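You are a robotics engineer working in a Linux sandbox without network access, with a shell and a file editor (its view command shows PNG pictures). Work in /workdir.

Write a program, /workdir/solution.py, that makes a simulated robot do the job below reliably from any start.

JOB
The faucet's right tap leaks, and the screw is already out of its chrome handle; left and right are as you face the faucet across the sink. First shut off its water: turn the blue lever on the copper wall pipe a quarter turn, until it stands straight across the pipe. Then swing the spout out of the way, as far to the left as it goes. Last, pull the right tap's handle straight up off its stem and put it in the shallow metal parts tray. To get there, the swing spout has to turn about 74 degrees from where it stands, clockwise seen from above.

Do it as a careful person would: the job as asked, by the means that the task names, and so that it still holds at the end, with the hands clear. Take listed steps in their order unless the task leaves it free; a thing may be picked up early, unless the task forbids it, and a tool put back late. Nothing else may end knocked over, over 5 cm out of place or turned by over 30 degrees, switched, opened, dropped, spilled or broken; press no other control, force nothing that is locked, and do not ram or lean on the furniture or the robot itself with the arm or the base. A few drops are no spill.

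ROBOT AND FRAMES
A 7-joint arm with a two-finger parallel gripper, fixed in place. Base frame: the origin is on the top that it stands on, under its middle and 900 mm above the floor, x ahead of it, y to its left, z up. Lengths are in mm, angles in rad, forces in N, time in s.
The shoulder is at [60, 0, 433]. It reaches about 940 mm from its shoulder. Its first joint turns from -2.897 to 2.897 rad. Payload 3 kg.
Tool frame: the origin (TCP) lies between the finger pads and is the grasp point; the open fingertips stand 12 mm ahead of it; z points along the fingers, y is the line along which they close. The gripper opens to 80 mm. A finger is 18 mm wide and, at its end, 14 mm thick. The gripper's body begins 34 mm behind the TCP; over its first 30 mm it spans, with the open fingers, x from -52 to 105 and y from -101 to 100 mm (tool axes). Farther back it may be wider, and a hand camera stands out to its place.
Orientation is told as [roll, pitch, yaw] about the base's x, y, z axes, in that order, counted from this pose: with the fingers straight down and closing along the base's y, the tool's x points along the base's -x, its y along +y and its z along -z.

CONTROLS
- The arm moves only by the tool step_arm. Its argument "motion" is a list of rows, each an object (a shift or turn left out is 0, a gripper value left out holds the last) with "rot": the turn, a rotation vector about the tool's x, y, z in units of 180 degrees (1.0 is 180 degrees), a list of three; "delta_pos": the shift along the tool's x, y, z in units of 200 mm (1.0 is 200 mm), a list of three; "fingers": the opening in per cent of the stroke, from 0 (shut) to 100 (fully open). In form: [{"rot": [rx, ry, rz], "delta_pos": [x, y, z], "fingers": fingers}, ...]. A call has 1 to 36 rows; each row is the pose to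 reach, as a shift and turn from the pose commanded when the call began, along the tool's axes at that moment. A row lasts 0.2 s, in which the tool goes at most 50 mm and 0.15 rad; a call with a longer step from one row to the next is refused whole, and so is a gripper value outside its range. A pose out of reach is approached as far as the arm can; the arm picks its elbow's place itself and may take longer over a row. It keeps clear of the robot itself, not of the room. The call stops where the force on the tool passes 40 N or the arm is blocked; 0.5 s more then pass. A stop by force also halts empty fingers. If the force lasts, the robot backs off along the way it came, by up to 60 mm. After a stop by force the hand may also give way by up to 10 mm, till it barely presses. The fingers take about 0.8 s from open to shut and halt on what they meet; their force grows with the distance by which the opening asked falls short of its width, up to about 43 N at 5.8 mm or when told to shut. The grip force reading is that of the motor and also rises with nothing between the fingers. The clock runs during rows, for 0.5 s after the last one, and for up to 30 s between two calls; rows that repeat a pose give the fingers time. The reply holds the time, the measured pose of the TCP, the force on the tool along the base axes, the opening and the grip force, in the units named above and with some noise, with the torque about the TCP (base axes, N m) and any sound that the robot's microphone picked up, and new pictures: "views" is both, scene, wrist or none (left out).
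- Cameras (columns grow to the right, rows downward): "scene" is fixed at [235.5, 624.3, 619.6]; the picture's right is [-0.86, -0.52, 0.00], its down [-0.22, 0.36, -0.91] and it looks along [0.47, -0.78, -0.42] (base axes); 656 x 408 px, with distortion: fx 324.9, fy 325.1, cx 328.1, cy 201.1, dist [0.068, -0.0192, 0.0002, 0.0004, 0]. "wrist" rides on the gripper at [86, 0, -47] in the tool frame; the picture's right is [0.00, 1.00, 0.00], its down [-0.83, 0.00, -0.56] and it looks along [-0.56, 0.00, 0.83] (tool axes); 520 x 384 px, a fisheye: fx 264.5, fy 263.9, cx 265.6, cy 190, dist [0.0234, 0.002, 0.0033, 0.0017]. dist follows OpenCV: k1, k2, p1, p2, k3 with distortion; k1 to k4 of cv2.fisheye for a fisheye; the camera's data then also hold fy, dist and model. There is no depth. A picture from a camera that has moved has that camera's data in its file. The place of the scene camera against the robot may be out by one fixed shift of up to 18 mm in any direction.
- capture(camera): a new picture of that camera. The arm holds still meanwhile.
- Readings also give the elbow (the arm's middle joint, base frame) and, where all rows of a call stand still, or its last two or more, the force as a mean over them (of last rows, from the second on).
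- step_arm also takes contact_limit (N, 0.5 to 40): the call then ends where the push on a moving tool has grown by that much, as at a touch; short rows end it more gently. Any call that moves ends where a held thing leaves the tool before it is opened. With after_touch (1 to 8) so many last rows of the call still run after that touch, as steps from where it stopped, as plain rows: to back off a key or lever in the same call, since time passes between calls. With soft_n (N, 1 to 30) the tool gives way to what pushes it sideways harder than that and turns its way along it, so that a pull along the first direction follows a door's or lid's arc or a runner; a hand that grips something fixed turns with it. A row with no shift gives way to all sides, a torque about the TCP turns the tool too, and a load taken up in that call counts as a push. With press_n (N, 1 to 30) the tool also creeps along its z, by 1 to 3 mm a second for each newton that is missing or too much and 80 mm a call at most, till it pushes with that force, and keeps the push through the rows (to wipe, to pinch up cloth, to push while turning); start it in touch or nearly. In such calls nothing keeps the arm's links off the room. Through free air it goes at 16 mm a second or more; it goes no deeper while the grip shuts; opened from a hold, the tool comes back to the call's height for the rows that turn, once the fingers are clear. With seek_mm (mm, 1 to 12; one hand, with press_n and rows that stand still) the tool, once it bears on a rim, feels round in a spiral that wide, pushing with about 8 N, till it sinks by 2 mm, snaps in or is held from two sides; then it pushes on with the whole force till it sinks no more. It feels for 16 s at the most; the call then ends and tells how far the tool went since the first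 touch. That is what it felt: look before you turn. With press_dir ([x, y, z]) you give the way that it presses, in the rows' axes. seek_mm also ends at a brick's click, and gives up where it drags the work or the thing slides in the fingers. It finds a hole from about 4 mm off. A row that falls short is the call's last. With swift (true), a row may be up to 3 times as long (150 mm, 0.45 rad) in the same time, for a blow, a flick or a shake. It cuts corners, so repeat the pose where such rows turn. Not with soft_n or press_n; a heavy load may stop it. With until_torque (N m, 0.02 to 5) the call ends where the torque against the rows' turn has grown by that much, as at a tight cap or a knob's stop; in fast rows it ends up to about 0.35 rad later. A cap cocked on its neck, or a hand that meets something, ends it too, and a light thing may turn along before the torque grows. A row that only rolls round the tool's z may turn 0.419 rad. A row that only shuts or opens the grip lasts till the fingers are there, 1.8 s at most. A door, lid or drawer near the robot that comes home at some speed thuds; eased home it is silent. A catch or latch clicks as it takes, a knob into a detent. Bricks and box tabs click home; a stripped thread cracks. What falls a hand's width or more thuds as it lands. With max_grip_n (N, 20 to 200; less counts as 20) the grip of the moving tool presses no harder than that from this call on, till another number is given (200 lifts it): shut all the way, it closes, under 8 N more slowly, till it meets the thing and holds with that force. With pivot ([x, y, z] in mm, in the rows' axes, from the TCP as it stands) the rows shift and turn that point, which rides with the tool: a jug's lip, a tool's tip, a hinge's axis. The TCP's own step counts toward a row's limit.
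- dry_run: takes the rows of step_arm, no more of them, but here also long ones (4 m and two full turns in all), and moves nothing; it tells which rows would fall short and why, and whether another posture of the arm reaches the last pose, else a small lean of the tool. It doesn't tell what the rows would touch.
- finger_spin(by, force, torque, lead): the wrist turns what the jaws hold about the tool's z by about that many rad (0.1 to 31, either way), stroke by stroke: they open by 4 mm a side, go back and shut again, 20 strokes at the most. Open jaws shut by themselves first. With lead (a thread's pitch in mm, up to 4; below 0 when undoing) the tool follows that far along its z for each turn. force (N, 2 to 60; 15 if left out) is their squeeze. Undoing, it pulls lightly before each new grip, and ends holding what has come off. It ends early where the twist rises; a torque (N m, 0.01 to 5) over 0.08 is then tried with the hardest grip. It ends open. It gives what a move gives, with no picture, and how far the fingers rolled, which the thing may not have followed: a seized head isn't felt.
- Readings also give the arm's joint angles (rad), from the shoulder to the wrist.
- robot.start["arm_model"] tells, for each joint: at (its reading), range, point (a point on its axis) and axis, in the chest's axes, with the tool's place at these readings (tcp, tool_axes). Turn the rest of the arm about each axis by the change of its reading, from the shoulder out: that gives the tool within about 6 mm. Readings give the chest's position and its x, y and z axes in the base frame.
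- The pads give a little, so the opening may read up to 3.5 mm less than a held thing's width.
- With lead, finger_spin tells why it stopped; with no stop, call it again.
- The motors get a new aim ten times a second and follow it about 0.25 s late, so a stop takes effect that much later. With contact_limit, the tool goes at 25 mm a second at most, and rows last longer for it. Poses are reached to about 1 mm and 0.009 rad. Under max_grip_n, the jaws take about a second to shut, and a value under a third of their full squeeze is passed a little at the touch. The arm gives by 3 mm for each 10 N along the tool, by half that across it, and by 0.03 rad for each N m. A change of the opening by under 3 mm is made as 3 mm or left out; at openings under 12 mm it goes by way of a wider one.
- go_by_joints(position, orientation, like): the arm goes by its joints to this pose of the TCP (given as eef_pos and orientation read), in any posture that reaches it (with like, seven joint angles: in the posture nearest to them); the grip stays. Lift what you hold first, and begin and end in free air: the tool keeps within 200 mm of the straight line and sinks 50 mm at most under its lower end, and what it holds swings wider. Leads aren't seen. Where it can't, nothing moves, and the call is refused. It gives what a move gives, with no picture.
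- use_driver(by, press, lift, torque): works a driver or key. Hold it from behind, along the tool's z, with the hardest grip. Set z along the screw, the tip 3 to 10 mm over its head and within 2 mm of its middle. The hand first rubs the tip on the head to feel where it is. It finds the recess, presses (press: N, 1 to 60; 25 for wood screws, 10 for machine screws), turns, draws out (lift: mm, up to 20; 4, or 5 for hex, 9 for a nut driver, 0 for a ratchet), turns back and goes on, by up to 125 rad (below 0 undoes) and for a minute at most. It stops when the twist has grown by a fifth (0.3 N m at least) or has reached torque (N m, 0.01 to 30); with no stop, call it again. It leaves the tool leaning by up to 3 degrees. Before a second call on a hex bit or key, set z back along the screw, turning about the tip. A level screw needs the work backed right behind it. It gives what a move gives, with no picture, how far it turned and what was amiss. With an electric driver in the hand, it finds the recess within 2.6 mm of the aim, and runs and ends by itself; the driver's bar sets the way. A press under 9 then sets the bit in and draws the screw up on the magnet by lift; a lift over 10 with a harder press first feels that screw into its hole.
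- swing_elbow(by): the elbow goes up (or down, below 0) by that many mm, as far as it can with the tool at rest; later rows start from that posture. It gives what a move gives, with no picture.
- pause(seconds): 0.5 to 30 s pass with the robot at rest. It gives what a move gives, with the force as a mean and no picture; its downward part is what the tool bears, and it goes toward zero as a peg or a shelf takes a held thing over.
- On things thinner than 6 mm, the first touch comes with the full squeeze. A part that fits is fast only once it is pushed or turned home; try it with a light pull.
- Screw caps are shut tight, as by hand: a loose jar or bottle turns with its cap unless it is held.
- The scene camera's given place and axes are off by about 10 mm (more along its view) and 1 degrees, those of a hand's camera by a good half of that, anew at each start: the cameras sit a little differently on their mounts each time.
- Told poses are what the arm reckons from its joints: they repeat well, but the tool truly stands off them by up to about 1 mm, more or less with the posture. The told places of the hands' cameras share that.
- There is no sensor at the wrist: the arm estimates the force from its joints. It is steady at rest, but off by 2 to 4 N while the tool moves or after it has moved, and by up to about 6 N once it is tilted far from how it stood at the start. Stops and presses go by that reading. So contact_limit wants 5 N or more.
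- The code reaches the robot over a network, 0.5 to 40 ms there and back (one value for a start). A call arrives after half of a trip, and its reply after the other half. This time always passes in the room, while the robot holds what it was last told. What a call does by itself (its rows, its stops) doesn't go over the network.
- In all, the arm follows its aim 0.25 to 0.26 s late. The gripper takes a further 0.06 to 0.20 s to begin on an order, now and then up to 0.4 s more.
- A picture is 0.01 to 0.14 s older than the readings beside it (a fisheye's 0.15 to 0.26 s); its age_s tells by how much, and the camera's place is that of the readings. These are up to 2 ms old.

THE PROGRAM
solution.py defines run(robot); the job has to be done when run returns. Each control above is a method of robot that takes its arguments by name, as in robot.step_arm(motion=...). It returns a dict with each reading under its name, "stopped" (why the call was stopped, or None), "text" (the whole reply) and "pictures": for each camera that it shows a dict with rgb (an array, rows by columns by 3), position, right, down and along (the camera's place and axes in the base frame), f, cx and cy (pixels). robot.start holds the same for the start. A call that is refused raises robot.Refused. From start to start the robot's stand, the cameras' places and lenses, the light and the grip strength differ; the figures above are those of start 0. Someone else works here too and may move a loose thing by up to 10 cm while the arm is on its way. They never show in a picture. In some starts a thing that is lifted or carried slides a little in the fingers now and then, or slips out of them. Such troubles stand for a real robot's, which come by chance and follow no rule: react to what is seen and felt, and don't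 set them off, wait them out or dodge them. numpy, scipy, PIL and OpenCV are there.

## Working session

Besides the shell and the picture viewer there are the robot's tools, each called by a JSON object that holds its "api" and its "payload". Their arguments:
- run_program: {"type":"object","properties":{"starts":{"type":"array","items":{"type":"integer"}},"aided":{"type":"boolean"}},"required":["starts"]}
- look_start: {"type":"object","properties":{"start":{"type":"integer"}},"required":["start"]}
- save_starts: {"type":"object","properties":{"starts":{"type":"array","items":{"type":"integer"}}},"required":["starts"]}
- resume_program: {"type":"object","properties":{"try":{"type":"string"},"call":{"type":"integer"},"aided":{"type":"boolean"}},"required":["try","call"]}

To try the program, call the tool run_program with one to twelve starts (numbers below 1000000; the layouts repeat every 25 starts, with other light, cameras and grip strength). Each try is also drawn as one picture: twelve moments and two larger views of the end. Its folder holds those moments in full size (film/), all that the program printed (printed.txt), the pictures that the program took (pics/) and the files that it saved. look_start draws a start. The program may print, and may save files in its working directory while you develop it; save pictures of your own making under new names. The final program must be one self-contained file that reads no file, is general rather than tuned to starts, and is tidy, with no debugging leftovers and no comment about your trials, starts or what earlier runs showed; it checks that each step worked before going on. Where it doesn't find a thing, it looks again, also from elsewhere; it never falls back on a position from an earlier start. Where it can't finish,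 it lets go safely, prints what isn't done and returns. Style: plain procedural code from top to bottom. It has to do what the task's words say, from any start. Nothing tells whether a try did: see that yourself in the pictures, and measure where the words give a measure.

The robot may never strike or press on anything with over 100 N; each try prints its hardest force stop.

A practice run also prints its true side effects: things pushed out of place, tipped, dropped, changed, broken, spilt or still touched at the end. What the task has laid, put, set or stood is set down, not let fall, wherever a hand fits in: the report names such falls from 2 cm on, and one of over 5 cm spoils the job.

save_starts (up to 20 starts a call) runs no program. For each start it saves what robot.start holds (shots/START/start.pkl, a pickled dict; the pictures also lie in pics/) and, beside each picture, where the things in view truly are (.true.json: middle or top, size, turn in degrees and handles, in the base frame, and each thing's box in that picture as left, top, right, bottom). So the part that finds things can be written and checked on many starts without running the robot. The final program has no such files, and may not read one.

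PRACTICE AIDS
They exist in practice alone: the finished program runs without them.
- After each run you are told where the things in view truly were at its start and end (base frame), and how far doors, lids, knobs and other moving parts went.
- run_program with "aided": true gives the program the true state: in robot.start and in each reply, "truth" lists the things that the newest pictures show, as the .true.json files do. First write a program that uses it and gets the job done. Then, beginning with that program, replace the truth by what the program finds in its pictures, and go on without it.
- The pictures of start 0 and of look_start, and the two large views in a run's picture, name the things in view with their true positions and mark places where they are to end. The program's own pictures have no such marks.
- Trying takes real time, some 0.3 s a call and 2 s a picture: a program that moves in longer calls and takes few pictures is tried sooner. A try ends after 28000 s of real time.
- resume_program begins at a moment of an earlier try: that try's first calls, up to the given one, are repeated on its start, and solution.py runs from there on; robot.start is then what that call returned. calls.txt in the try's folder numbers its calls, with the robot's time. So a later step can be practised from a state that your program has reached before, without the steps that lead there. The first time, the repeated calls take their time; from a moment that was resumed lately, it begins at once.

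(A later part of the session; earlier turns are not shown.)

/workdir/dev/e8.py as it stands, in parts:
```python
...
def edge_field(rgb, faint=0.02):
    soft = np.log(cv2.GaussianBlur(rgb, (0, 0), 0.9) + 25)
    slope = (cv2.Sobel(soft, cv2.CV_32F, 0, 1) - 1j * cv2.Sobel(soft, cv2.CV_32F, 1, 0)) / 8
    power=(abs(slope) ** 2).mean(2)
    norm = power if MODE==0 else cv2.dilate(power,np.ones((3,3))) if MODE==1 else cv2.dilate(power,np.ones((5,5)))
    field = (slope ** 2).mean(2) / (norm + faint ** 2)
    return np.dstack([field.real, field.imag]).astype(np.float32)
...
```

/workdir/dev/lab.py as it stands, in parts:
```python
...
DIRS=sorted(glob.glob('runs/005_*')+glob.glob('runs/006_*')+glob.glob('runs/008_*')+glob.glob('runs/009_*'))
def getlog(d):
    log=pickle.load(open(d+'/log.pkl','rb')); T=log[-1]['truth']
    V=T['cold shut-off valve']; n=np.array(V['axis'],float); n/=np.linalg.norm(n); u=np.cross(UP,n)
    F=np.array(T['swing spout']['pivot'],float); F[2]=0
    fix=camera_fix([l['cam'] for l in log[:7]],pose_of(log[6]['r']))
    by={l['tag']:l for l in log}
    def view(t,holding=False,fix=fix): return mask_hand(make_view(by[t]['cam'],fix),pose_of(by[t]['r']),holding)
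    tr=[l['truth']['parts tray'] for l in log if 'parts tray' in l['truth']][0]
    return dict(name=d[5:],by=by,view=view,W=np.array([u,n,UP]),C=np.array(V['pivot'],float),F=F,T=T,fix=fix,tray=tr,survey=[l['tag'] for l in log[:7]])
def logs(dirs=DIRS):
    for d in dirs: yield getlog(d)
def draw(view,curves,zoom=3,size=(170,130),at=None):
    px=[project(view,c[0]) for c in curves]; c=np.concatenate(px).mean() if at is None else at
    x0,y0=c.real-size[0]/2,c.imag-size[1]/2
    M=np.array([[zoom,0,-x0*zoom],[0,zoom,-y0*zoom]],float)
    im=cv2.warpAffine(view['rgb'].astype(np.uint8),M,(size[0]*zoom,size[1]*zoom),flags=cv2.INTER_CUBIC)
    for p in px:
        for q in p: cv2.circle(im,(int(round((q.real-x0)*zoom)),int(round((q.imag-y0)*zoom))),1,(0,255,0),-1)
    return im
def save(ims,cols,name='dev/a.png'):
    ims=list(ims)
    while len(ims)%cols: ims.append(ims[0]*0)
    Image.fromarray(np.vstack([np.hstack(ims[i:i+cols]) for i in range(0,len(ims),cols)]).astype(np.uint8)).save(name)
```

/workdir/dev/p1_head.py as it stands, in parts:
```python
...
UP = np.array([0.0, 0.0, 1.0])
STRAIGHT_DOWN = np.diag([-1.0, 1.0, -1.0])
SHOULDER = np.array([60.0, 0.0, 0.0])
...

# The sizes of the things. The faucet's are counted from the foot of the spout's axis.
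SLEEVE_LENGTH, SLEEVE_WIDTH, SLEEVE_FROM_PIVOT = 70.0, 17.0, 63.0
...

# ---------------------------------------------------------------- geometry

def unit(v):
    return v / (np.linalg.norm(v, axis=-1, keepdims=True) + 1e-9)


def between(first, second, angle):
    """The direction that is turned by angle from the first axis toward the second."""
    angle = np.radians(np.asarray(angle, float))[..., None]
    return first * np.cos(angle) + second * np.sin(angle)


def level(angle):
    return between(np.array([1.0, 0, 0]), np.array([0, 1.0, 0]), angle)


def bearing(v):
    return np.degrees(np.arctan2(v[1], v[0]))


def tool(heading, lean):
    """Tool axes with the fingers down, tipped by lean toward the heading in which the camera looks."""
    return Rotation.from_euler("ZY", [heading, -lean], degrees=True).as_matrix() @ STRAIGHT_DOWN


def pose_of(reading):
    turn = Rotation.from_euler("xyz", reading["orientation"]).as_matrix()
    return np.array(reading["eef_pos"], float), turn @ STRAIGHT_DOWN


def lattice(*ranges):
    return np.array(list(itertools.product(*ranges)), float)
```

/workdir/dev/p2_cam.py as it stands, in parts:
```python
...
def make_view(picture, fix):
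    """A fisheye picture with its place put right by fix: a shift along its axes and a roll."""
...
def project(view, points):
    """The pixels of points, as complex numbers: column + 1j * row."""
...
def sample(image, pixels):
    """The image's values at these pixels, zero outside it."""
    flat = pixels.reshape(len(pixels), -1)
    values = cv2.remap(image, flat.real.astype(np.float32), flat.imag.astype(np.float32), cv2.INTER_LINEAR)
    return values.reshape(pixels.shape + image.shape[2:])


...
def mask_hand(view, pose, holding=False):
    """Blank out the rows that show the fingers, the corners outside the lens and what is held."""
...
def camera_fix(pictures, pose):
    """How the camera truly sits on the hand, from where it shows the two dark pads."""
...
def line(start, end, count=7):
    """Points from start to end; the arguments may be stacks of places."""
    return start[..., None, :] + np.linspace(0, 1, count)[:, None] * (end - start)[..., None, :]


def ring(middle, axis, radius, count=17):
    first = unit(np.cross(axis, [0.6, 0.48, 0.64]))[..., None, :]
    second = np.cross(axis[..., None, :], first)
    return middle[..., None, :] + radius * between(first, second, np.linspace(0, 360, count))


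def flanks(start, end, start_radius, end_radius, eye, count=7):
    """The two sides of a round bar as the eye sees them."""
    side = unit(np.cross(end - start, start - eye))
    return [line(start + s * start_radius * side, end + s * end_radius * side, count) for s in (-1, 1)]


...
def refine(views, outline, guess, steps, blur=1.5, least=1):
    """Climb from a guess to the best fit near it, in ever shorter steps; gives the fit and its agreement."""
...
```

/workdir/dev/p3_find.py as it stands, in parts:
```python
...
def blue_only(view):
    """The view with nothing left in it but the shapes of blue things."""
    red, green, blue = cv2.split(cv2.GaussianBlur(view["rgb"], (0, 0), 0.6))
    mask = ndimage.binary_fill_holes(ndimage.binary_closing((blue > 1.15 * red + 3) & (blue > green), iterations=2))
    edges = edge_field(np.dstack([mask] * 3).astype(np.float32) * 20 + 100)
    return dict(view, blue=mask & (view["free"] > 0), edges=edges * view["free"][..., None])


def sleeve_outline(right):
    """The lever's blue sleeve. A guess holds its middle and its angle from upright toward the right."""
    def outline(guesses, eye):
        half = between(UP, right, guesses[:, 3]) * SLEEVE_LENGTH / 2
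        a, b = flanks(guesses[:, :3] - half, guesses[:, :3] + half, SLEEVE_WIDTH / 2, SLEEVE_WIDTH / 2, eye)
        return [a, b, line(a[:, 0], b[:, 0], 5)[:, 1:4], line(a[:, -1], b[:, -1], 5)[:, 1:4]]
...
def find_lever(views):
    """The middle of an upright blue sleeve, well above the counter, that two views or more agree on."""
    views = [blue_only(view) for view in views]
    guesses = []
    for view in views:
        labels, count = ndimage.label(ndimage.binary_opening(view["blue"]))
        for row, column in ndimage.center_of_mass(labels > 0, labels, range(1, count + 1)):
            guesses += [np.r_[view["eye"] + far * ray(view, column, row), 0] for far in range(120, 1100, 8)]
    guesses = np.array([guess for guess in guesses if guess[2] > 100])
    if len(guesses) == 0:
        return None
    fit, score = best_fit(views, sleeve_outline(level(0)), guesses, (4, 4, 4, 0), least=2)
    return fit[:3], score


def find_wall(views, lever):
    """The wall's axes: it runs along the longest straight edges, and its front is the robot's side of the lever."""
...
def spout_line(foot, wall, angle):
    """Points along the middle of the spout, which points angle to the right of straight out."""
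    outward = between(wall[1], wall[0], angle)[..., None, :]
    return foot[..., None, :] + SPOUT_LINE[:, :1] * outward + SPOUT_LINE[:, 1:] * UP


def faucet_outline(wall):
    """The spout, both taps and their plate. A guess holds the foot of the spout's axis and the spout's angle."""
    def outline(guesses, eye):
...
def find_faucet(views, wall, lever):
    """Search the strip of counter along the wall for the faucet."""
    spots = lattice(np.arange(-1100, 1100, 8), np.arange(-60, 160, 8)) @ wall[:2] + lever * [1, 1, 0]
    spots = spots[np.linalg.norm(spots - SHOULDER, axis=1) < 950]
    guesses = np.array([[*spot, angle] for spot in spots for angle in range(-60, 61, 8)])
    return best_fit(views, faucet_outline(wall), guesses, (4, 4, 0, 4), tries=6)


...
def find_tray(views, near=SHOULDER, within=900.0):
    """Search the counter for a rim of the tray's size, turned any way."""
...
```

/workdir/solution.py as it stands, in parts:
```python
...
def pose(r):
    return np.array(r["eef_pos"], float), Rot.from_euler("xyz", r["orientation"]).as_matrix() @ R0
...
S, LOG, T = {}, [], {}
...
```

```bash
cd /workdir && mkdir -p dev/old && cp dev/p[1-4]_*.py dev/old/ && python3 - <<'E'
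import re
p=open('dev/p1_head.py').read()
a=p.index("# The sizes of the things."); b=p.index("# ---------------------------------------------------------------- geometry")
p=p[:a]+'''# The hand as boxes in the tool frame: finger, finger's root, body, its middle, cable box, camera and wrist.
HAND_BOXES = [((-9, 32, -12), (9, 46, 12)), ((-10, 36, -40), (10, 60, -12)), ((-17, 0, -110), (17, 101, -45)),
              ((-28, 0, -110), (28, 60, -37)), ((-52, 0, -85), (0, 15, -45)), ((28, 0, -70), (100, 22, -38)),
              ((-48, 0, -200), (48, 48, -110))]

# The sizes of the things. The faucet's and the sink's are counted from the foot of the spout's axis.
SLEEVE_LENGTH, SLEEVE_WIDTH, SLEEVE_FROM_PIVOT = 70.0, 17.0, 63.0
TAP_OFFSET, TAP_FOOT, STEM_TOP, PLATE_RADIUS, PLATE_EDGE = 50.8, 29.0, 68.0, 26.0, 18.0
HANDLE_LENGTH, HANDLE_TOP_RADIUS, HANDLE_FOOT_RADIUS, HANDLE_HOLE_RADIUS, HANDLE_BORE_RADIUS = 47.0, 14.0, 18.5, 9.0, 12.0
SPOUT_RADIUS, SPOUT_SWING = 8.0, 74.0
SPOUT_LINE = np.array([[0, 30], [0, 85], [10, 98], [122, 150], [140, 150], [150, 137]], float)  # reach, height
BASIN_HALF_WIDTH, BASIN_BACK, SPLASH_FRONT, SPLASH_TOP, WALL_FRONT = 250.0, 50.0, -89.0, 108.0, -108.0
TRAY_LENGTH, TRAY_WIDTH, TRAY_RIM, TRAY_FLOOR = 160.0, 110.0, 14.0, 4.0

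# How well a thing's outline must agree with the pictures to count as found.
LEVER_FOUND, FAUCET_FOUND, TRAY_FOUND, HANDLE_FOUND = 0.42, 0.35, 0.6, 0.36


'''+p[b:]
open('dev/p1_head.py','w').write(p)
p=open('dev/p3_find.py').read()
p=p.replace("(4, 4, 0, 4), tries=6)","(4, 4, 0, 4), least=2, tries=6)")
p=p.replace("        return None\n    fit, score","        return None, 0.0\n    fit, score")
open('dev/p3_find.py','w').write(p)
E
cat > dev/p4_handle.py <<'E'
def free_spot(views, tray):
    """The place near the tray's middle with the fewest small parts round it, along and across the tray."""
    axes = level(tray[3] + np.array([0, 90]))
    spots, patch = lattice(range(-30, 31, 5), range(-10, 11, 2)), lattice(range(-30, 31, 2), range(-30, 31, 2))
    points = tray[:3] + TRAY_FLOOR * UP + (spots[:, None] + patch[np.linalg.norm(patch, axis=1) < 30]) @ axes
    clutter = sum(np.linalg.norm(sample(view["edges"], project(view, points)), axis=2).mean(1) for view in views)
    return spots[(clutter + 0.001 * np.linalg.norm(spots, axis=1)).argmin()]


def handle_axis(guesses):
    turns = np.c_[guesses[:, 3:5], np.zeros(len(guesses))]
    return Rotation.from_rotvec(turns, degrees=True).apply(UP)


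def handle_outline(guesses, eye):
    """The tap handle. A guess holds its middle and its tilt from upright, as a turn about x and y."""
    middle, axis = guesses[:, :3], handle_axis(guesses)
    top, foot = middle + HANDLE_LENGTH / 2 * axis, middle - (HANDLE_LENGTH / 2 - 2) * axis
    top_shows = ((eye - middle) * axis).sum(1, keepdims=True) > 0
    near, far = np.where(top_shows, top, foot), np.where(top_shows, foot, top)
    rim, hole, far_rim = np.where(top_shows, (HANDLE_TOP_RADIUS, HANDLE_HOLE_RADIUS, HANDLE_FOOT_RADIUS),
                                  (HANDLE_FOOT_RADIUS, HANDLE_BORE_RADIUS, HANDLE_TOP_RADIUS)).T[..., None, None]
    side = unit(np.cross(near - far, middle - eye))
    arc = between(np.cross(unit(near - far), side)[:, None], side[:, None], np.linspace(-60, 60, 6))
    curves = [ring(near, axis, rim, 13), ring(near, axis, hole, 13), far[:, None] + far_rim * arc]
    return curves + flanks(top - 3.5 * axis, foot + 3.5 * axis, HANDLE_TOP_RADIUS + 2.5, HANDLE_FOOT_RADIUS, eye, 8)


def every_tilt():
    """Tilts of the handle from upright to upside down, about 30 degrees apart."""
    return np.vstack([tilt * level(np.linspace(0, 360, max(1, round(12 * np.sin(np.radians(tilt)))), endpoint=False))
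                      for tilt in range(0, 181, 30)])[:, :2]


def find_handle(views, earlier, spots):
    """Search the spots for the handle, by the edges that the earlier views from the same places did not have."""
    gain = np.zeros(len(spots))
    for view, old in zip(views, earlier):
        more = np.linalg.norm(view["edges"], axis=2) - np.linalg.norm(old["edges"], axis=2)
        gain += sample(cv2.GaussianBlur(more, (0, 0), 8), project(view, spots[:, None]))[:, 0]
    guesses = np.array([[*spot, *tilt] for spot in spots[gain.argsort()[-600:]] for tilt in every_tilt()])
    changes = [dict(view, edges=view["edges"] - old["edges"]) for view, old in zip(views, earlier)]
    return best_fit(changes, handle_outline, guesses, (3, 3, 3, 10, 10), least=2)


E
cat > dev/p5_arm.py <<'E'
# ---------------------------------------------------------------- moving the arm

def note(arm, reply):
    """Keep a reply as the newest reading, and count the next move from where the tool is."""
    arm["now"], arm["aim"] = reply, pose_of(reply)


def row_to(start, pose):
    return {"rot": (Rotation.from_matrix(start[1].T @ pose[1]).as_rotvec() / np.pi).tolist(),
            "delta_pos": ((pose[0] - start[0]) @ start[1] / 200).tolist()}


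def move(arm, way, step=40.0, **options):
    """Take the tool through these poses in straight lines; tells whether it came to the last one."""
    poses = [arm["aim"]]
    for place, axes in way:
        start, start_axes = poses[-1]
        turn = Rotation.from_matrix(start_axes.T @ axes).as_rotvec()
        count = int(max(np.linalg.norm(place - start) / step, np.linalg.norm(turn) / 0.13)) + 1
        for part in np.arange(1, count + 1) / count:
            poses.append((start + part * (place - start), start_axes @ Rotation.from_rotvec(part * turn).as_matrix()))
    for first in range(0, len(poses) - 1, 36):
        some = poses[first + 1:first + 37]
        note(arm, arm["robot"].step_arm(motion=[row_to(poses[first], pose) for pose in some], **options))
        if arm["now"]["stopped"] or np.linalg.norm(arm["aim"][0] - some[-1][0]) > 10:
            return False
        arm["aim"] = some[-1]
    return True


def travel(arm, pose):
    """Go to a pose through free air, or as near to it as the arm reaches."""
    if not move(arm, [pose]) and arm["now"]["stopped"]:
        raise RuntimeError("the arm was stopped on its way: " + arm["now"]["stopped"])


def shift(arm, by, step=15.0, **options):
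    place, axes = pose_of(arm["now"])
    return move(arm, [(place + by, axes)], step, **options)


def within_reach(arm, pose):
    return "row" not in str(arm["robot"].dry_run(motion=[row_to(arm["aim"], pose)])["would fall short"])


def lookout(heading, radius=400.0):
    return SHOULDER + radius * level(heading) + 520 * UP, tool(heading, 12)


def swing_to(arm, heading, radius=400.0):
    """Turn the arm, high above the counter and with its elbow up, to the lookout at this heading."""
    place, axes = lookout(heading, radius)
    angles = Rotation.from_matrix(axes @ STRAIGHT_DOWN).as_euler("xyz")
    note(arm, arm["robot"].go_by_joints(position=place.tolist(), orientation=angles.tolist(),
                                        like=[float(np.radians(heading)), -0.5, 0, 2.3, 0, 1.1, 0]))


def go_over(arm, place):
    """Come by way of the lookouts to the one that faces this place."""
    heading = bearing(arm["aim"][0] - SHOULDER)
    travel(arm, lookout(heading))
    swing_to(arm, bearing(place - SHOULDER))


def grip(arm, opening):
    arm["now"] = arm["robot"].step_arm(motion=[{"fingers": float(min(opening / 0.8, 100))}])


def holding(arm):
    return 25 < arm["now"]["width"] < 58 and arm["now"]["gripper_force"] > 8


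def look(arm, pose):
    """Go to the pose and give the hand camera's view from there."""
    travel(arm, pose)
    arm["aim"] = pose_of(arm["now"])
    picture = arm["robot"].capture(camera="wrist")["pictures"]["wrist"]
    return mask_hand(make_view(picture, arm["fix"]), arm["aim"], holding(arm))


def lower_until_touch(arm, lowest):
    """Go down until the hand sinks no farther under a light push; tells whether it met something."""
    for _ in range(4):
        height = arm["now"]["eef_pos"][2]
        if shift(arm, (lowest - height) * UP, 2, contact_limit=6):
            return False
        if arm["now"]["eef_pos"][2] > height - 3:
            break
    return True


def let_go(arm):
    grip(arm, arm["now"]["width"] + 12)
    shift(arm, 60 * UP, contact_limit=15)


# ---------------------------------------------------------------- keeping the hand clear

def hand_points(pose, loaded=False):
    """Points all over the hand at this pose, and round the foot of the handle if it carries that."""
    half = np.vstack([lattice(*[np.linspace(a, b, int((b - a) / 14) + 2) for a, b in zip(*box)]) for box in HAND_BOXES])
    points = np.vstack([half, half * [1, -1, 1]]) @ pose[1].T
    if loaded:
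        points = np.vstack([points, ring(-HANDLE_LENGTH / 2 * UP, UP, np.array([0, 0.5, 1])[:, None, None] * 20).reshape(-1, 3)])
    return pose[0] + points


def wall_boxes(room):
    """The wall, the backsplash, the pipes and their levers, as boxes along the wall's axes."""
    along, out, up = room["wall"] @ (room["pivot"] - room["foot"])
    return np.array([[(-2000, -2000, -2000), (2000, WALL_FRONT, 2000)], [(-2000, -2000, 0), (2000, SPLASH_FRONT, SPLASH_TOP)],
                     [(along - 115, -2000, 0), (along + 15, out - 26, 2000)],
                     [(along - 205, -2000, up - 25), (along + 105, out + 12, up + 25)]])


def faucet_boxes(room):
    """The plate, the left handle, the right stem and the spout, as boxes along the wall's axes."""
    tube = spout_line(np.zeros(3), np.eye(3), room["spout"])
    return np.array([[(-TAP_OFFSET - PLATE_RADIUS, -PLATE_RADIUS, 0), (TAP_OFFSET + PLATE_RADIUS, PLATE_RADIUS, TAP_FOOT - 4)],
                     [(-TAP_OFFSET - 32, -20, 0), (-TAP_OFFSET + 32, 20, TAP_FOOT + HANDLE_LENGTH)],
                     [(TAP_OFFSET - 10, -10, 0), (TAP_OFFSET + 10, 10, STEM_TOP)]]
                    + [(point - 12, point + 12) for point in line(tube[:-1], tube[1:], 6).reshape(-1, 3)])


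def gap(room, boxes, points):
    """The least distance from the points to the boxes."""
    points = ((points - room["foot"]) @ room["wall"].T)[:, None]
    return np.linalg.norm(points - np.clip(points, boxes[:, 0], boxes[:, 1]), axis=2).min()


def with_room(room, pose, margin, loaded=False):
    """The pose, moved out from the wall and up over the faucet until the hand clears them by the margin."""
    place, points = pose[0], hand_points((np.zeros(3), pose[1]), loaded)
    for boxes, way_out in ((wall_boxes(room), room["wall"][1]), (faucet_boxes(room), UP)):
        while gap(room, boxes, place + points) < margin:
            place = place + 2 * way_out
    return place, pose[1]


E
cat > dev/p6_job.py <<'E'
# ---------------------------------------------------------------- the survey

def survey(arm):
    """Look all round from above, if need be twice, and give the wall's axes and where the things are."""
    own = bearing(arm["aim"][0] - SHOULDER)
    headings, views = np.arange(-90, 91, 30) * (-1 if own > 0 else 1), []
    swing_to(arm, own)
    for radius, offset, strictness in ((400, 0, 1.0), (450, 15, 0.8)):
        pictures, poses = [], []
        for heading in headings + offset:
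            swing_to(arm, heading, radius)
            pictures.append(arm["robot"].capture(camera="wrist")["pictures"]["wrist"])
            poses.append(arm["aim"])
        arm["fix"] = camera_fix(pictures, poses[-1])
        views += [mask_hand(make_view(picture, arm["fix"]), pose) for picture, pose in zip(pictures, poses)]
        headings = headings[::-1]
        lever, score = find_lever(views)
        if score < strictness * LEVER_FOUND:
            continue
        wall = find_wall(views, lever)
        (faucet, faucet_score), (tray, tray_score) = find_faucet(views, wall, lever), find_tray(views)
        if faucet_score > strictness * FAUCET_FOUND and tray_score > strictness * TRAY_FOUND:
            return {"wall": wall, "heading": bearing(-wall[1]), "pivot": lever - SLEEVE_FROM_PIVOT * UP,
                    "foot": faucet[:3], "spout": faucet[3], "tray": tray}
    raise RuntimeError("the lever, the faucet and the tray were not all found")


# ---------------------------------------------------------------- the valve and the spout

def push_to_stop(arm, path, begin, end, clear, firm):
    """Push a thing round with the shut fingers, until the force rises at its stop; tells whether it did.

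    path gives the pose for an angle, the stop lies soon after end, and clear leads from the path into free air.
    """
    travel(arm, (path(begin)[0] + clear, path(begin)[1]))
    grip(arm, 0)
    angle, felt = begin, False
    if move(arm, [path(begin)], 6, contact_limit=8):
        end, pushes = max(end, begin + 5), []
        for angles in [np.linspace(begin, end, 18)] + [[a] for a in np.arange(end + 0.8, end + 22, 0.8)]:
            arrived = move(arm, [path(a) for a in angles], 12)
            pushes.append(np.dot(arm["now"]["force"], unit(path(angles[-1])[0] - path(angles[-1] + 1)[0])))
            felt = bool(arm["now"]["stopped"]) or pushes[-1] > max(pushes[0] + 9, firm)
            if felt or not arrived:
                break
        angle = min(np.arange(begin, end + 22), key=lambda a: np.linalg.norm(path(a)[0] - arm["now"]["eef_pos"]))
        move(arm, [path(angle - 9)], 15)
    shift(arm, clear)
    grip(arm, 80)
    return felt


def measure_lever(arm, room):
    """Look at the lever from both sides: its pivot, and its angle from upright toward the right."""
    right, out, _ = room["wall"]
    shifts = lattice(*[range(-16, 17, 4)] * 3)
    guesses = np.vstack([np.c_[room["pivot"] + SLEEVE_FROM_PIVOT * between(UP, right, angle) + shifts, [angle] * len(shifts)]
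                         for angle in range(0, 91, 10)])
    for back in (0, 60):
        above = room["pivot"] + 32 * right + (55 + back) * out + (145 + back) * UP
        views = [blue_only(look(arm, (above + 35 * side * right, tool(room["heading"] + 28 * side, 38)))) for side in (-1, 1)]
        fit, score = best_fit(views, sleeve_outline(right), guesses, (2, 2, 2, 3), least=2)
        if score > LEVER_FOUND:
            return fit[:3] - SLEEVE_FROM_PIVOT * between(UP, right, fit[3]), fit[3]
    raise RuntimeError("the blue lever was not seen from near")


def shut_valve(arm, room):
    right, out, _ = room["wall"]

    def path(angle):
        """The side of a fingertip on the upper edge of the sleeve, near its end."""
        axes = tool(room["heading"], np.interp(angle, [25, 75], [38, 18]))
        touch = room["pivot"] + 85 * between(UP, right, angle) + SLEEVE_WIDTH / 2 * between(UP, right, angle - 90)
        return touch - 1.5 * out - axes @ [0, -14, 12], axes

    go_over(arm, room["pivot"])
    room["pivot"], angle = measure_lever(arm, room)
    for firm in (0, 26, 32):
        felt = push_to_stop(arm, path, angle - 9, 86, 70 * out + 50 * UP, firm)
        room["pivot"], angle = measure_lever(arm, room)
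        if felt and angle > 87:
            return
    raise RuntimeError(f"the lever stands at {angle:.0f} of 90 degrees")


def measure_faucet(arm, room):
    """Look at the faucet from the front and the right: its foot, and the spout's angle toward the right."""
    right, out, _ = room["wall"]
    guesses = np.r_[room["foot"], 0] + lattice(range(-16, 17, 4), range(-16, 17, 4), [0], range(-72, 73, 4))
    for back in (0, 60):
        above = room["foot"] + (70 + back) * out + (250 + back / 2) * UP
        views = [look(arm, (above + aside * right, tool(room["heading"] + turn, 0))) for aside, turn in ((-40, 0), (110, 50))]
        fit, score = best_fit(views, faucet_outline(room["wall"]), guesses, (2, 2, 0, 2), least=2)
        if score > FAUCET_FOUND:
            return fit[:3], fit[3]
    raise RuntimeError("the faucet was not seen from near")


def swing_spout(arm, room):
    right, out, _ = room["wall"]

    def path(angle):
        """The corner of a finger on the right side of the spout, which points angle to the left."""
        touch = room["foot"] + 105 * between(out, -right, angle) + SPOUT_RADIUS * between(out, -right, angle - 90)
        return touch + 14 * right + 9 * out + 143 * UP, tool(room["heading"], 8)

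    go_over(arm, room["foot"])
    room["foot"], room["spout"] = measure_faucet(arm, room)
    first = room["spout"]
    for firm in (0, 22, 30):
        felt = push_to_stop(arm, path, -room["spout"] - 14, SPOUT_SWING - first - 3, 85 * UP, firm)
        room["foot"], room["spout"] = measure_faucet(arm, room)
        if felt and first - room["spout"] > SPOUT_SWING - 3:
            return
    raise RuntimeError(f"the spout turned by {first - room['spout']:.0f} degrees")


# ---------------------------------------------------------------- the handle

def measure_tray(arm, room, views):
    """Follow the tray, which may have been shifted; it is looked at from higher up if the views don't show it."""
    guesses = room["tray"] + lattice(range(-120, 121, 5), range(-120, 121, 5), [0], range(-30, 31, 5))
    for height in (130, 220, None):
        fit, score = best_fit(views, tray_outline, guesses, (2.5, 2.5, 0, 2))
        if score > TRAY_FOUND:
            return fit
        if height:
            views = [look(arm, with_room(room, (room["tray"][:3] + height * UP, tool(room["heading"] + 45, 15)), 15))]
    raise RuntimeError("the tray was not seen from near")


def in_tray(tray, handle):
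    along, across = abs(level(tray[3] + np.array([0, 90])) @ (handle[:3] - tray[:3]))
    return along < TRAY_LENGTH / 2 - 15 and across < TRAY_WIDTH / 2 - 15 and handle[2] < TRAY_FLOOR + HANDLE_LENGTH / 2 + 10


def measure_handle(arm, room, guess, tilts):
    """Look at a place from three sides: the handle's fit there, or None, and the views."""
    poses = [(guess[:3] + 125 * UP + turn / 3 * room["wall"][1], tool(room["heading"] + turn, 5)) for turn in (80, 0, 45)]
    views = [look(arm, with_room(room, pose, 12)) for pose in poses]
    spots = guess[:3] + lattice(range(-15, 16, 3), range(-15, 16, 3), (-4, 0, 4))
    guesses = np.array([[*spot, *tilt] for spot in spots for tilt in tilts])
    steps = (1.5, 1.5, 1.5, 5, 5) if len(tilts) > 1 else (1.5, 1.5, 0, 0, 0)
    fit, score = best_fit(views, handle_outline, guesses, steps, least=2)
    return (fit if score > HANDLE_FOUND else None), views


def plan_grasp(arm, room, handle):
    """The tool's axes for a grip across the handle, or else on its two ends, that leaves the hand room."""
    axis, boxes = handle_axis(handle[None])[0], np.vstack([wall_boxes(room), faucet_boxes(room)])
    options = []
    for turn, lean in lattice(range(-90, 121, 5), (10, 20, 30)):
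        axes = tool(room["heading"] + turn, lean)
        skew = abs(axes[:, 1] @ axis)
        if skew < 0.2 or skew > 0.98:
            free = min(gap(room, boxes, hand_points((handle[:3] - back * axes[:, 2], axes))) for back in (0, 25, 55))
            if free > 2:
                options.append((min(free, 7) - abs(turn - 45) / 30 - abs(lean - 20) / 10 - 4 * min(skew, 0.5), axes))
    for _, axes in sorted(options, key=lambda option: -option[0])[:25]:
        if within_reach(arm, (handle[:3], axes)):
            return axes
    raise RuntimeError("the hand has no room to take the handle where it lies")


def take_handle(arm, room, handle, views):
    """Grip the handle at its middle; tells whether it is between the fingers."""
    axes = plan_grasp(arm, room, handle)
    travel(arm, with_room(room, (handle[:3] - 55 * axes[:, 2] + 60 * UP, axes), 8))
    views = views + [look(arm, (handle[:3] - 55 * axes[:, 2], axes))]
    middle = refine(views, handle_outline, handle, (1.5, 1.5, 0, 0, 0))[0][:3]
    middle[2] = max(middle[2], 21)
    grip(arm, 64)
    move(arm, [(middle, axes)], 6, contact_limit=8)
    if np.linalg.norm(arm["aim"][0] - middle) < 12:
        grip(arm, 0)
    if holding(arm):
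        return True
    grip(arm, 64)
    shift(arm, -55 * axes[:, 2])
    return False


def carry_way(room, start, goal):
    """Poses that go straight up from the start, then low along the back of the sink, and on to the goal."""
    right, out, _ = room["wall"]
    along, goal_along = (start[0] - room["foot"]) @ right, (goal[0] - room["foot"]) @ right
    side, corners = np.sign(goal_along), [start[0]]
    if side * along < BASIN_HALF_WIDTH - 40:
        corners += [room["foot"] + far * right - 12 * out for far in (along + 40 * side, BASIN_HALF_WIDTH * side)]
    corners = np.array(corners + [goal[0]]) * [1, 1, 0]
    lengths = np.r_[0, np.cumsum(np.linalg.norm(np.diff(corners, axis=0), axis=1))]
    turn = Rotation.from_matrix(start[1].T @ goal[1]).as_rotvec()
    way = []
    for done in np.linspace(0, lengths[-1], int(lengths[-1] / 12) + 2):
        place = np.array([np.interp(done, lengths, values) for values in corners.T])
        place[2] = np.interp(lengths[-1] - done, [100, 200], [goal[0][2], HANDLE_LENGTH / 2 + 24])
        axes = start[1] @ Rotation.from_rotvec(turn * np.interp(done, [0, min(lengths[-1], 150)], [0, 1])).as_matrix()
        way.append(with_room(room, (place, axes), 8, loaded=True))
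    heights = ndimage.maximum_filter1d([place[2] for place, _ in way], 3)
    way = [(np.r_[place[:2], height], axes) for (place, axes), height in zip(way, heights)]
    return [(start[0] + rise * UP, start[1]) for rise in (3, 6, 10, 15, max(heights[0] - start[0][2], 16))] + way[1:]


def put_in_tray(arm, room, spot):
    """Carry the held handle to this spot in the tray and set it down; gives its place, or None if it was lost."""
    def over_spot():
        place = room["tray"][:3] + spot @ level(room["tray"][3] + np.array([0, 90]))
        return place + (HANDLE_LENGTH / 2 + TRAY_RIM + 24) * UP, tool(room["heading"] + 45, 20)

    if not move(arm, carry_way(room, pose_of(arm["now"]), over_spot()), 14):
        grip(arm, 0)
        if holding(arm):
            raise RuntimeError("the handle could not be carried to the tray")
        return None
    room["tray"] = measure_tray(arm, room, [look(arm, over_spot())])
    move(arm, [over_spot()], 14)
    grip(arm, 0)
    if not holding(arm) or not lower_until_touch(arm, 18):
        return None
    let_go(arm)
    return over_spot()[0] * [1, 1, 0] + (TRAY_FLOOR + HANDLE_LENGTH / 2) * UP


def search_for_handle(arm, room, watch, earlier):
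    """Where the handle has got to, seen from the places that watched its way before it was pulled."""
    right, out, _ = room["wall"]
    length = (room["tray"][:3] - room["foot"]) @ right
    spots = room["foot"] + lattice(np.arange(min(length, 0) - 200, max(length, 0) + 200, 4),
                                   np.arange(SPLASH_FRONT + 15, 320, 4), (22, 44)) @ room["wall"]
    return find_handle([look(arm, pose) for pose in watch], earlier, spots)[0]


def move_handle(arm, room):
    tap = room["foot"] + TAP_OFFSET * room["wall"][0] + (TAP_FOOT + HANDLE_LENGTH / 2) * UP
    first, last = tap * [1, 1, 0] + 90 * room["wall"][1], room["tray"][:3] - 40 * room["wall"][1]
    watch = [with_room(room, (place + 250 * UP, tool(room["heading"], 14)), 20) for place in line(last, first, 3)]
    earlier = [look(arm, pose) for pose in watch]
    room["tray"] = measure_tray(arm, room, earlier)
    spot = free_spot(earlier, room["tray"])

    handle, views = measure_handle(arm, room, tap, [(0, 0)])
    for _ in range(6):
        if handle is None:
            grip(arm, 80)
            travel(arm, with_room(room, (arm["aim"][0] * [1, 1, 0] + 200 * UP, arm["aim"][1]), 12))
            handle, views = measure_handle(arm, room, search_for_handle(arm, room, watch, earlier), every_tilt())
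        if handle is None:
            handle, views = measure_handle(arm, room, tap, every_tilt())
        if handle is None:
            raise RuntimeError("the handle is not to be seen")
        if np.linalg.norm(handle[:3] - room["tray"][:3]) < TRAY_LENGTH:
            room["tray"] = measure_tray(arm, room, views)
            if in_tray(room["tray"], handle):
                return
        placed = put_in_tray(arm, room, spot) if take_handle(arm, room, handle, views) else None
        handle = None
        if placed is not None:
            grip(arm, 80)
            handle, views = measure_handle(arm, room, placed, every_tilt())
    raise RuntimeError("the handle would not stay in the fingers")


# ---------------------------------------------------------------- the job

def run(robot):
    arm = {"robot": robot}
    note(arm, robot.start)
    to_do = [("shut the valve", shut_valve), ("swing the spout to the left", swing_spout),
             ("put the handle in the tray", move_handle)]
    try:
        room = survey(arm)
        while to_do:
            to_do[0][1](arm, room)
            print("Done:", to_do.pop(0)[0])
    except (RuntimeError, robot.Refused) as trouble:
        print(f"Not done: {', '.join(name for name, _ in to_do)} ({trouble})")
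        if holding(arm):
            lower_until_touch(arm, 18)
            let_go(arm)
E
cat > dev/wrap.py <<'E'


# ================================================================ development wrappers
import pickle, time
np.set_printoptions(precision=1, suppress=True, linewidth=170)
DEV = {"log": [], "out": open("detail.txt", "w"), "T": {}}
def say(*a): print(*a, file=DEV["out"], flush=True)
def rel(p):
    room = DEV.get("room")
    return np.array(p) if room is None else room["wall"] @ (np.array(p) - room["foot"])
_best, _move, _look, _survey, _run, _grip, _reach, _fix = best_fit, move, look, survey, run, grip, within_reach, make_view
def best_fit(views, outline, guesses, *a, **k):
    t = time.process_time(); fit, s = _best(views, outline, guesses, *a, **k)
    say("FIT", outline.__qualname__.split("_")[0], len(views), rel(fit[:3]), fit[3:], f"{s:.2f}", "abs", fit[:3], f"cpu {time.process_time() - t:.1f}")
    return fit, s
def move(arm, way, step=40.0, **k):
    ok = _move(arm, way, step, **k); r = arm["now"]
    say("move", len(way), k, "to", rel(way[-1][0]), "at", rel(r["eef_pos"]), "t", r["t"], "F", r["force"], r["width"], r["gripper_force"], ok, (r["stopped"] or "")[:80], "q", r["joint angles"] if not ok else "")
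    return ok
def grip(arm, o):
    _grip(arm, o); r = arm["now"]; say("grip", round(o), r["width"], r["gripper_force"], r["force"])
def within_reach(arm, pose):
    ok = _reach(arm, pose); say("reach", ok, bearing(-pose[1][:, 0]) - DEV["room"]["heading"], np.degrees(np.arcsin(pose[1][2, 0]))); return ok
def look(arm, pose):
    v = _look(arm, pose)
    import sys
    f = sys._getframe(1)
    while f.f_code.co_name.startswith("<"): f = f.f_back
    DEV["log"].append(dict(tag=f.f_code.co_name, view={k: (x.astype(np.uint8) if k in ("rgb", "free") else x) for k, x in v.items() if k != "edges"}, pose=arm["aim"], t=arm["now"]["t"], room=dict(DEV.get("room", {})), truth=arm["now"].get("truth")))
    say("look", len(DEV["log"]) - 1, f.f_code.co_name)
    return v
def survey(arm):
    DEV["room"] = _survey(arm); say("ROOM", DEV["room"], arm["fix"]); return DEV["room"]
def run(robot):
    try: _run(robot)
    finally: pickle.dump(DEV["log"], open("log.pkl", "wb"))
E
cat > dev/build.sh <<'E'
#!/bin/bash
cd /workdir
cat dev/p[1-6]_*.py "$@" > solution.py
python3 -m py_compile solution.py && wc -l solution.py
E
chmod +x dev/build.sh; dev/build.sh dev/wrap.py; python3 -m pyflakes solution.py 2>&1 | head
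cat > dev/e10.py <<'E'
exec(open('dev/lab.py').read())
for f in sorted(glob.glob('dev/p[5-6]_*.py')): exec(compile(open(f).read(),f,'exec'))
for d in logs(DIRS[8:]):
    by=d['by']; W=d['W']; s=d['name']
    G=d['F']+50.8*W[0]+52.5*UP
    V=[d['view'](t) for t in ('handle1','handle2','handle3')]
    spots=G+[5,-4,0]+lattice(range(-15,16,3),range(-15,16,3),(-4,0,4))
    a,sc=best_fit(V,handle_outline,np.c_[spots[1::3],np.zeros((len(spots)//3,2))],(1.5,1.5,0,0,0),least=2)
    t=time.time(); b,sb=best_fit(V,handle_outline,np.array([[*p,*q] for p in spots for q in every_tilt()]),(1.5,1.5,1.5,5,5),least=2)
    s+=f" {W@(a[:3]-G)} {sc:.2f} free {W@(b[:3]-G)} {b[3:]} {sb:.2f} {time.time()-t:.1f}s"
    tr=np.r_[d['tray']['centre'][:2],0,d['tray']['yaw']]
    if 'tray2' in by:
        f,st=best_fit([d['view']('tray2',True)],tray_outline,tr+[3,2,0,1]+lattice(range(-120, 121, 5), range(-120, 121, 5), [0], range(-30, 31, 5)),(2.5,2.5,0,2))
        s+=f" tray {f-tr} {st:.2f} spot {W@(free_spot([d['view']('tray0')],tr)@level(tr[3]+np.array([0,90]))) if 'tray0' in by else ''}"
    print(s,flush=True)
room=dict(wall=W,foot=d['F'],pivot=d['C'],spout=-60,heading=bearing(-W[1]),tray=tr)
within_reach=lambda a,p:True
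t=time.time(); ax=plan_grasp(None,room,np.r_[G,0,0]); print(bearing(-ax[:,0])-room['heading'],ax[2,0],time.time()-t)
t=time.time(); way=carry_way(room,(G,ax),(tr[:3]+61*UP,ax)); print(time.time()-t,len(way)); print(np.array([W@(p-d['F']) for p,_ in way]).T.round())
E
python3 dev/e10.py
```

```text
828 solution.py
python3.13: No module named pyflakes
008_start5 [-3.3 -1.1  0. ] 0.47 free [0.5 1.7 2.6] [-8.8  0. ] 0.53 0.6s tray [-2.   1.1  0.  -0.8] 0.79 spot 
008_start6 [-0.2 -4.8  0. ] 0.47 free [ 0.4 -1.1  2.6] [2.5 2.5] 0.53 0.6s tray [ 5.5  2.   0.  -0.5] 0.84 spot 
008_start7 [ 2.2 -2.4  0. ] 0.50 free [ 2.1 -2.3  0.6] [0.6 0.7] 0.51 0.7s tray [4.6 0.8 0.  0.2] 0.82 spot 
008_start8 [ 1.3 -0.2  0. ] 0.53 free [2.4 0.3 0.7] [-1.9 -1.2] 0.54 0.6s tray [-2.3 -1.4  0.   0.7] 0.79 spot 
009_start10 [-0.5  2.2  0. ] 0.48 free [1.7 3.7 1.2] [-4.3  1.9] 0.54 0.7s tray [-2.3 -1.8  0.   0.2] 0.87 spot [-30.  10.   0.]
009_start13 [-2.8 -4.   0. ] 0.43 free [-2.4  4.1  0.6] [ 83.3 -71.8] 0.51 0.7s tray [-0.8  1.1  0.   0. ] 0.92 spot [-30.  10.   0.]
009_start14 [0.8 2.5 0. ] 0.51 free [ 1.1  2.5 -0.5] [-3.8  0. ] 0.53 0.7s tray [-2.  -1.8  0.  -0.7] 0.78 spot [-30.  10.   0.]
009_start6 [-1.2 -1.3  0. ] 0.49 free [3.  1.6 3.8] [0.  9.4] 0.53 0.6s
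009_start8 [ 1.6 -1.   0. ] 0.52 free [ 0.7 -1.4 -0.6] [ 1.2 -1.9] 0.56 0.7s tray [-0.1 -1.8  0.   0.7] 0.84 spot [-30.  10.   0.]
009_start9 [ 1.4 -1.6  0. ] 0.55 free [ 1.4 -1.6  0.2] [-1.2 -1.2] 0.56 0.6s tray [ 0.2  1.7  0.  -0.8] 0.89 spot [-30.  10.   0.]
50.0 -0.3420201433256687 1.178299903869629
0.4788024425506592 44
[[ 51.  51.  51.  51.  51.  62.  74.  85.  97. 109. 121. 133. 145. 157. 169. 181. 193. 205. 217. 229. 241. 252. 262. 273. 283. 293. 303. 313. 323. 333. 343. 354. 364.
  374. 384. 394. 404. 414. 425. 435. 445. 455. 465. 475.]
 [ -0.  -0.  -0.  -0.  -0.  -1.  -3.  -2.  -2.  -2.  -2.  -2.  -2.  -2.  -2.  -2.  -2.  -2.  -2.  -2.  -2.  -3.  -2.   2.   9.  15.  21.  28.  34.  41.  47.  53.  60.
   66.  73.  79.  85.  92.  98. 105. 111. 117. 124. 130.]
 [ 56.  58.  62.  68. 100. 100. 100. 100. 100.  80.  48.  48.  48.  48.  48.  48.  48.  48.  48.  48.  48.  48.  48.  48.  48.  48.  49.  50.  52.  53.  55.  57.  58.
   60.  61.  61.  61.  61.  61.  61.  61.  61.  61.  61.]]
```

```bash
cd /workdir && python3 - <<'E'
p=open('dev/p4_handle.py').read()
p=p.replace('''    clutter = sum(np.linalg.norm(sample(view["edges"], project(view, points)), axis=2).mean(1) for view in views)
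    return spots[(clutter + 0.001 * np.linalg.norm(spots, axis=1)).argmin()]''','''    clutter = np.max([np.linalg.norm(sample(view["edges"], project(view, points)), axis=2) for view in views], 0) > 0.6
    return spots[(clutter.mean(1) + 0.002 * np.linalg.norm(spots, axis=1)).argmin()]''')
open('dev/p4_handle.py','w').write(p)
E
dev/build.sh dev/wrap.py; python3 dev/e10.py | grep -o "spot.*"
```

```text
828 solution.py
spot 
spot 
spot 
spot 
spot [-25.  10.   0.]
spot [-25.  10.   0.]
spot [-20.  10.   0.]
spot [-25.  10.   0.]
spot [-30.  10.   0.]
```

{"api": "run_program", "payload": {"starts": [100]}}

```text
start 100: the program ran to its end; ended at 93 s after 60 calls; force stops 0; side effects: none; picture: runs/012_start100/film.png
truly, at the start (base frame, mm): cold shut-off valve middle [286.0, -597.0, 285.0], turned to 90.0 degrees (shut 0.0, open 90.0); swing spout middle [613.0, -145.0, 121.0], turned to 17.0 degrees (shut -60.0, open 60.0); hot shut-off valve middle [395.0, -488.0, 230.0], turned to -0.0 degrees (shut 0.0, open 90.0)
truly, at the end (base frame, mm): cold shut-off valve middle [247.0, -636.0, 231.0], turned to 0.7 degrees (shut 0.0, open 90.0); swing spout middle [613.0, -145.0, 121.0], turned to 17.0 degrees (shut -60.0, open 60.0); hot shut-off valve middle [395.0, -488.0, 230.0], turned to -0.0 degrees (shut 0.0, open 90.0); lid middle [117.0, -612.0, 24.0], turned -135.0 degrees; cold handle screw middle [191.0, -629.0, 6.0], turned -135.0 degrees; cold index cap middle [233.0, -587.0, 2.0], turned -135.0 degrees; grease tub middle [117.0, -612.0, 13.0], turned -135.0 degrees; thread tape spool middle [159.0, -534.0, 8.0], turned -135.0 degrees; aerator middle [156.0, -693.0, 5.0], turned -135.0 degrees; measuring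 jug middle [21.0, -742.0, 73.0], turned -165.0 degrees; worn washer middle [226.0, -474.0, 6.0], turned -135.0 degrees; small o-ring middle [253.0, -450.0, 5.0], turned -135.0 degrees; new washer middle [279.0, -428.0, 6.0], turned -135.0 degrees; parts tray middle [244.0, -421.0, 7.0], turned -135.0 degrees; new washer middle [297.0, -403.0, 6.0], turned -135.0 degrees
truly, parts that move: cold shut-off valve turns from 0 (shut) to 90 (open) degrees: 90 at the start, 0.7 to 90 on the way, 0.7 at the end; swing spout turns from -60 (shut) to 60 (open) degrees: 17 at the start, 17 to 17 on the way, 17 at the end; hot shut-off valve turns from 0 (shut) to 90 (open) degrees: -0 at the start, -0 to -0 on the way, -0 at the end; spout outlet turns from 0 (shut) to 0 (open) degrees: 0 at the start, 0 to 0 on the way, 0 at the end
Not done: shut the valve, swing the spout to the left, put the handle in the tray (the lever stands at 90 of 90 degrees)
```

```bash
cd /workdir && cut -c1-200 runs/012_start100/detail.txt
```

```text
FIT sleeve 7 [ 287.4 -597.4  292.3] [0.] 0.63 abs [ 287.4 -597.4  292.3] cpu 0.4
FIT faucet 7 [ 675.3 -178.5    0. ] [16.] 0.50 abs [ 675.3 -178.5    0. ] cpu 3.4
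FIT tray 7 [ 246.1 -422.2    0. ] [44.8] 0.86 abs [ 246.1 -422.2    0. ] cpu 0.5
ROOM {'wall': array([[-0.7, -0.7,  0. ],
       [-0.7,  0.7,  0. ],
       [ 0. ,  0. ,  1. ]]), 'heading': np.float64(-45.5), 'pivot': array([ 287.4, -597.4,  229.3]), 'foot': array([ 675.3, -178.5,    0. ]), 'spout': np.float64(16.0), 'tray': array([ 246.1, -422.2, 
move 1 {} to [ 33.4 843.9 520. ] at [ 33.3 843.5 519.8] t 27.0 F [0.2, -0.3, -0.3] 80.0 0.0 True  q 
move 1 {} to [567.3  28.1 374.3] at [567.5  27.7 375.7] t 34.2 F [0.3, 2.0, -0.7] 80.0 0.0 True  q 
look 0 measure_lever
move 1 {} to [637.3  28.1 374.3] at [637.   27.6 374.2] t 36.6 F [-0.4, 1.5, -0.6] 80.0 0.2 True  q 
look 1 measure_lever
FIT sleeve 2 [568.3 -26.  293.1] [0.] 0.70 abs [ 288.2 -595.3  293.1] cpu 0.1
move 1 {} to [532.6  49.9 372.1] at [532.8  49.6 371.3] t 38.4 F [-1.7, 0.8, -1.0] 80.0 0.0 True  q 
grip 0 0.0 32.8 [-1.8, 0.7, -1.3]
move 1 {'contact_limit': 8} to [532.6 -20.1 322.1] at [533.5 -21.  321.5] t 43.9 F [-1.0, 0.9, 0.8] 0.0 32.1 True  q 
move 18 {} to [638.5 -23.8 255.9] at [638.  -26.1 263.9] t 48.1 F [4.8, 3.9, 14.2] 0.0 32.3 True  q 
move 1 {} to [638.7 -23.8 254.7] at [638.3 -26.  262.7] t 48.8 F [2.9, 6.3, 14.3] 0.0 33.0 True  q 
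move 1 {} to [638.9 -23.8 253.5] at [638.4 -26.  262.4] t 49.6 F [3.1, 4.3, 15.2] 0.0 32.8 True  q 
move 1 {} to [639.  -23.8 252.3] at [638.8 -26.1 260.6] t 50.3 F [3.7, 3.1, 13.5] 0.0 33.3 True  q 
move 1 {} to [639.2 -23.8 251.2] at [638.8 -26.  260.4] t 51.0 F [3.3, 4.7, 15.3] 0.0 32.7 True  q 
move 1 {} to [639.3 -23.8 250. ] at [638.9 -25.8 259.4] t 51.8 F [3.0, 4.5, 15.0] 0.0 33.0 True  q 
move 1 {} to [639.4 -23.8 248.8] at [639.5 -25.9 258.2] t 52.5 F [3.3, 4.9, 14.9] 0.0 32.9 True  q 
move 1 {} to [639.5 -23.8 247.6] at [639.5 -25.8 257.1] t 53.3 F [3.3, 5.2, 14.9] 0.0 32.4 True  q 
move 1 {} to [639.6 -23.8 246.4] at [639.8 -25.5 256.2] t 54.0 F [3.1, 5.3, 15.1] 0.0 32.9 True  q 
move 1 {} to [639.7 -23.8 245.2] at [639.8 -25.8 254.5] t 54.7 F [2.7, 5.0, 15.5] 0.0 32.6 True  q 
move 1 {} to [639.7 -23.8 244. ] at [640.3 -25.8 254. ] t 55.5 F [3.0, 4.8, 16.0] 0.0 32.2 False  q [-1.497, 0.496, 0.192, 1.97, 0.175, 0.403, -0.691]
move 1 {} to [635.7 -23.8 267.5] at [636.7 -21.4 257.3] t 56.2 F [-1.1, -0.1, -1.4] 0.0 32.4 False  q [-1.499, 0.478, 0.194, 1.979, 0.175, 0.433, -0.695]
move 1 {} to [636.7  48.6 307.3] at [636.   48.4 308.2] t 58.0 F [-1.0, -0.6, 0.4] 0.0 32.5 True  q 
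grip 80 79.4 0.1 [-1.0, -0.6, 0.5]
move 1 {} to [565.3  29.  375.1] at [565.7  28.8 376.5] t 61.1 F [-1.1, -0.4, -0.4] 79.4 0.1 True  q 
look 2 measure_lever
move 1 {} to [635.3  29.  375.1] at [634.7  28.4 374. ] t 63.6 F [0.4, 2.1, -0.7] 79.4 0.1 True  q 
look 3 measure_lever
FIT sleeve 2 [629.4 -45.8 213. ] [88.9] 0.62 abs [ 258.5 -652.3  213. ] cpu 0.2
move 1 {} to [634.6  26.4 296.5] at [634.9  26.6 297.2] t 65.4 F [0.3, -0.1, 0.1] 79.4 0.0 True  q 
grip 0 0.0 31.7 [0.3, 0.6, -0.1]
move 1 {'contact_limit': 8} to [634.6 -43.6 246.5] at [633.9 -35.  253.3] t 70.6 F [1.4, -3.0, -0.1] 0.0 31.9 False stopped in row 14: the force on the tool changed by as much as was asked; the co q [
move 1 {} to [633.9  35.  303.3] at [634.   36.5 304. ] t 72.4 F [-1.1, 0.1, -1.2] 0.0 31.9 True  q 
grip 80 79.7 0.0 [-1.1, 0.2, -1.2]
move 1 {} to [563.4   9.2 356.8] at [564.2  11.1 358.2] t 75.5 F [0.1, 1.0, -0.3] 79.7 0.0 True  q 
look 4 measure_lever
move 1 {} to [633.4   9.2 356.8] at [633.6   8.8 356. ] t 78.1 F [-2.5, 0.0, 0.1] 79.7 0.1 True  q 
look 5 measure_lever
FIT sleeve 2 [630.3 -44.9 214.8] [89.2] 0.60 abs [ 257.2 -652.2  214.8] cpu 0.1
move 1 {} to [635.6  27.3 298.2] at [635.2  27.9 298.9] t 79.9 F [0.1, -0.1, -0.7] 79.7 0.0 True  q 
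grip 0 0.0 32.1 [0.0, 0.0, -0.3]
move 1 {'contact_limit': 8} to [635.6 -42.7 248.2] at [635.3 -34.  254.4] t 85.2 F [-0.1, 0.2, -1.0] 0.0 32.6 False stopped in row 15: the force on the tool changed by as much as was asked; the co q [
move 1 {} to [635.3  36.  304.4] at [634.8  35.2 304.6] t 86.9 F [-0.8, 0.0, -0.1] 0.0 32.5 True  q 
grip 80 79.7 0.0 [-0.9, -0.1, -0.1]
move 1 {} to [564.3  10.1 359. ] at [564.    9.4 359.2] t 90.2 F [0.1, 0.7, 0.0] 79.7 0.0 True  q 
look 6 measure_lever
move 1 {} to [634.3  10.1 359. ] at [634.3  10.7 359. ] t 92.7 F [0.2, 1.1, 0.6] 79.7 0.1 True  q 
look 7 measure_lever
FIT sleeve 2 [629.4 -46.8 213. ] [89.6] 0.60 abs [ 259.2 -653.   213. ] cpu 0.1
```

```bash
cd /workdir && cat > dev/lab2.py <<'E'
import sys, glob, pickle, time, os
from PIL import Image
for f in sorted(glob.glob('dev/p[1-6]_*.py')): exec(compile(open(f).read(),f,'exec'))
np.set_printoptions(precision=1,suppress=True,linewidth=170)
exec("def draw"+open('dev/lab.py').read().split("def draw")[1])
def load(d):
    L=pickle.load(open(glob.glob(f'runs/{d}*')[0]+'/log.pkl','rb'))
    for l in L:
        v=l['view']; v['rgb']=v['rgb'].astype(np.float32); v['free']=v['free'].astype(np.float32); v['edges']=edge_field(v['rgb'])*v['free'][...,None]
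    return L
E
python3 - <<'E'
exec(open('dev/lab2.py').read())
L=load('012_start100')
ims=[]
for l in L[:4]:
    v=blue_only(l['view']); im=v['rgb'].copy(); m=v['blue']; im[m^ndimage.binary_erosion(m)]=(0,255,0); ims.append(im)
save(ims,2)
E
```

```text
(no output)
```

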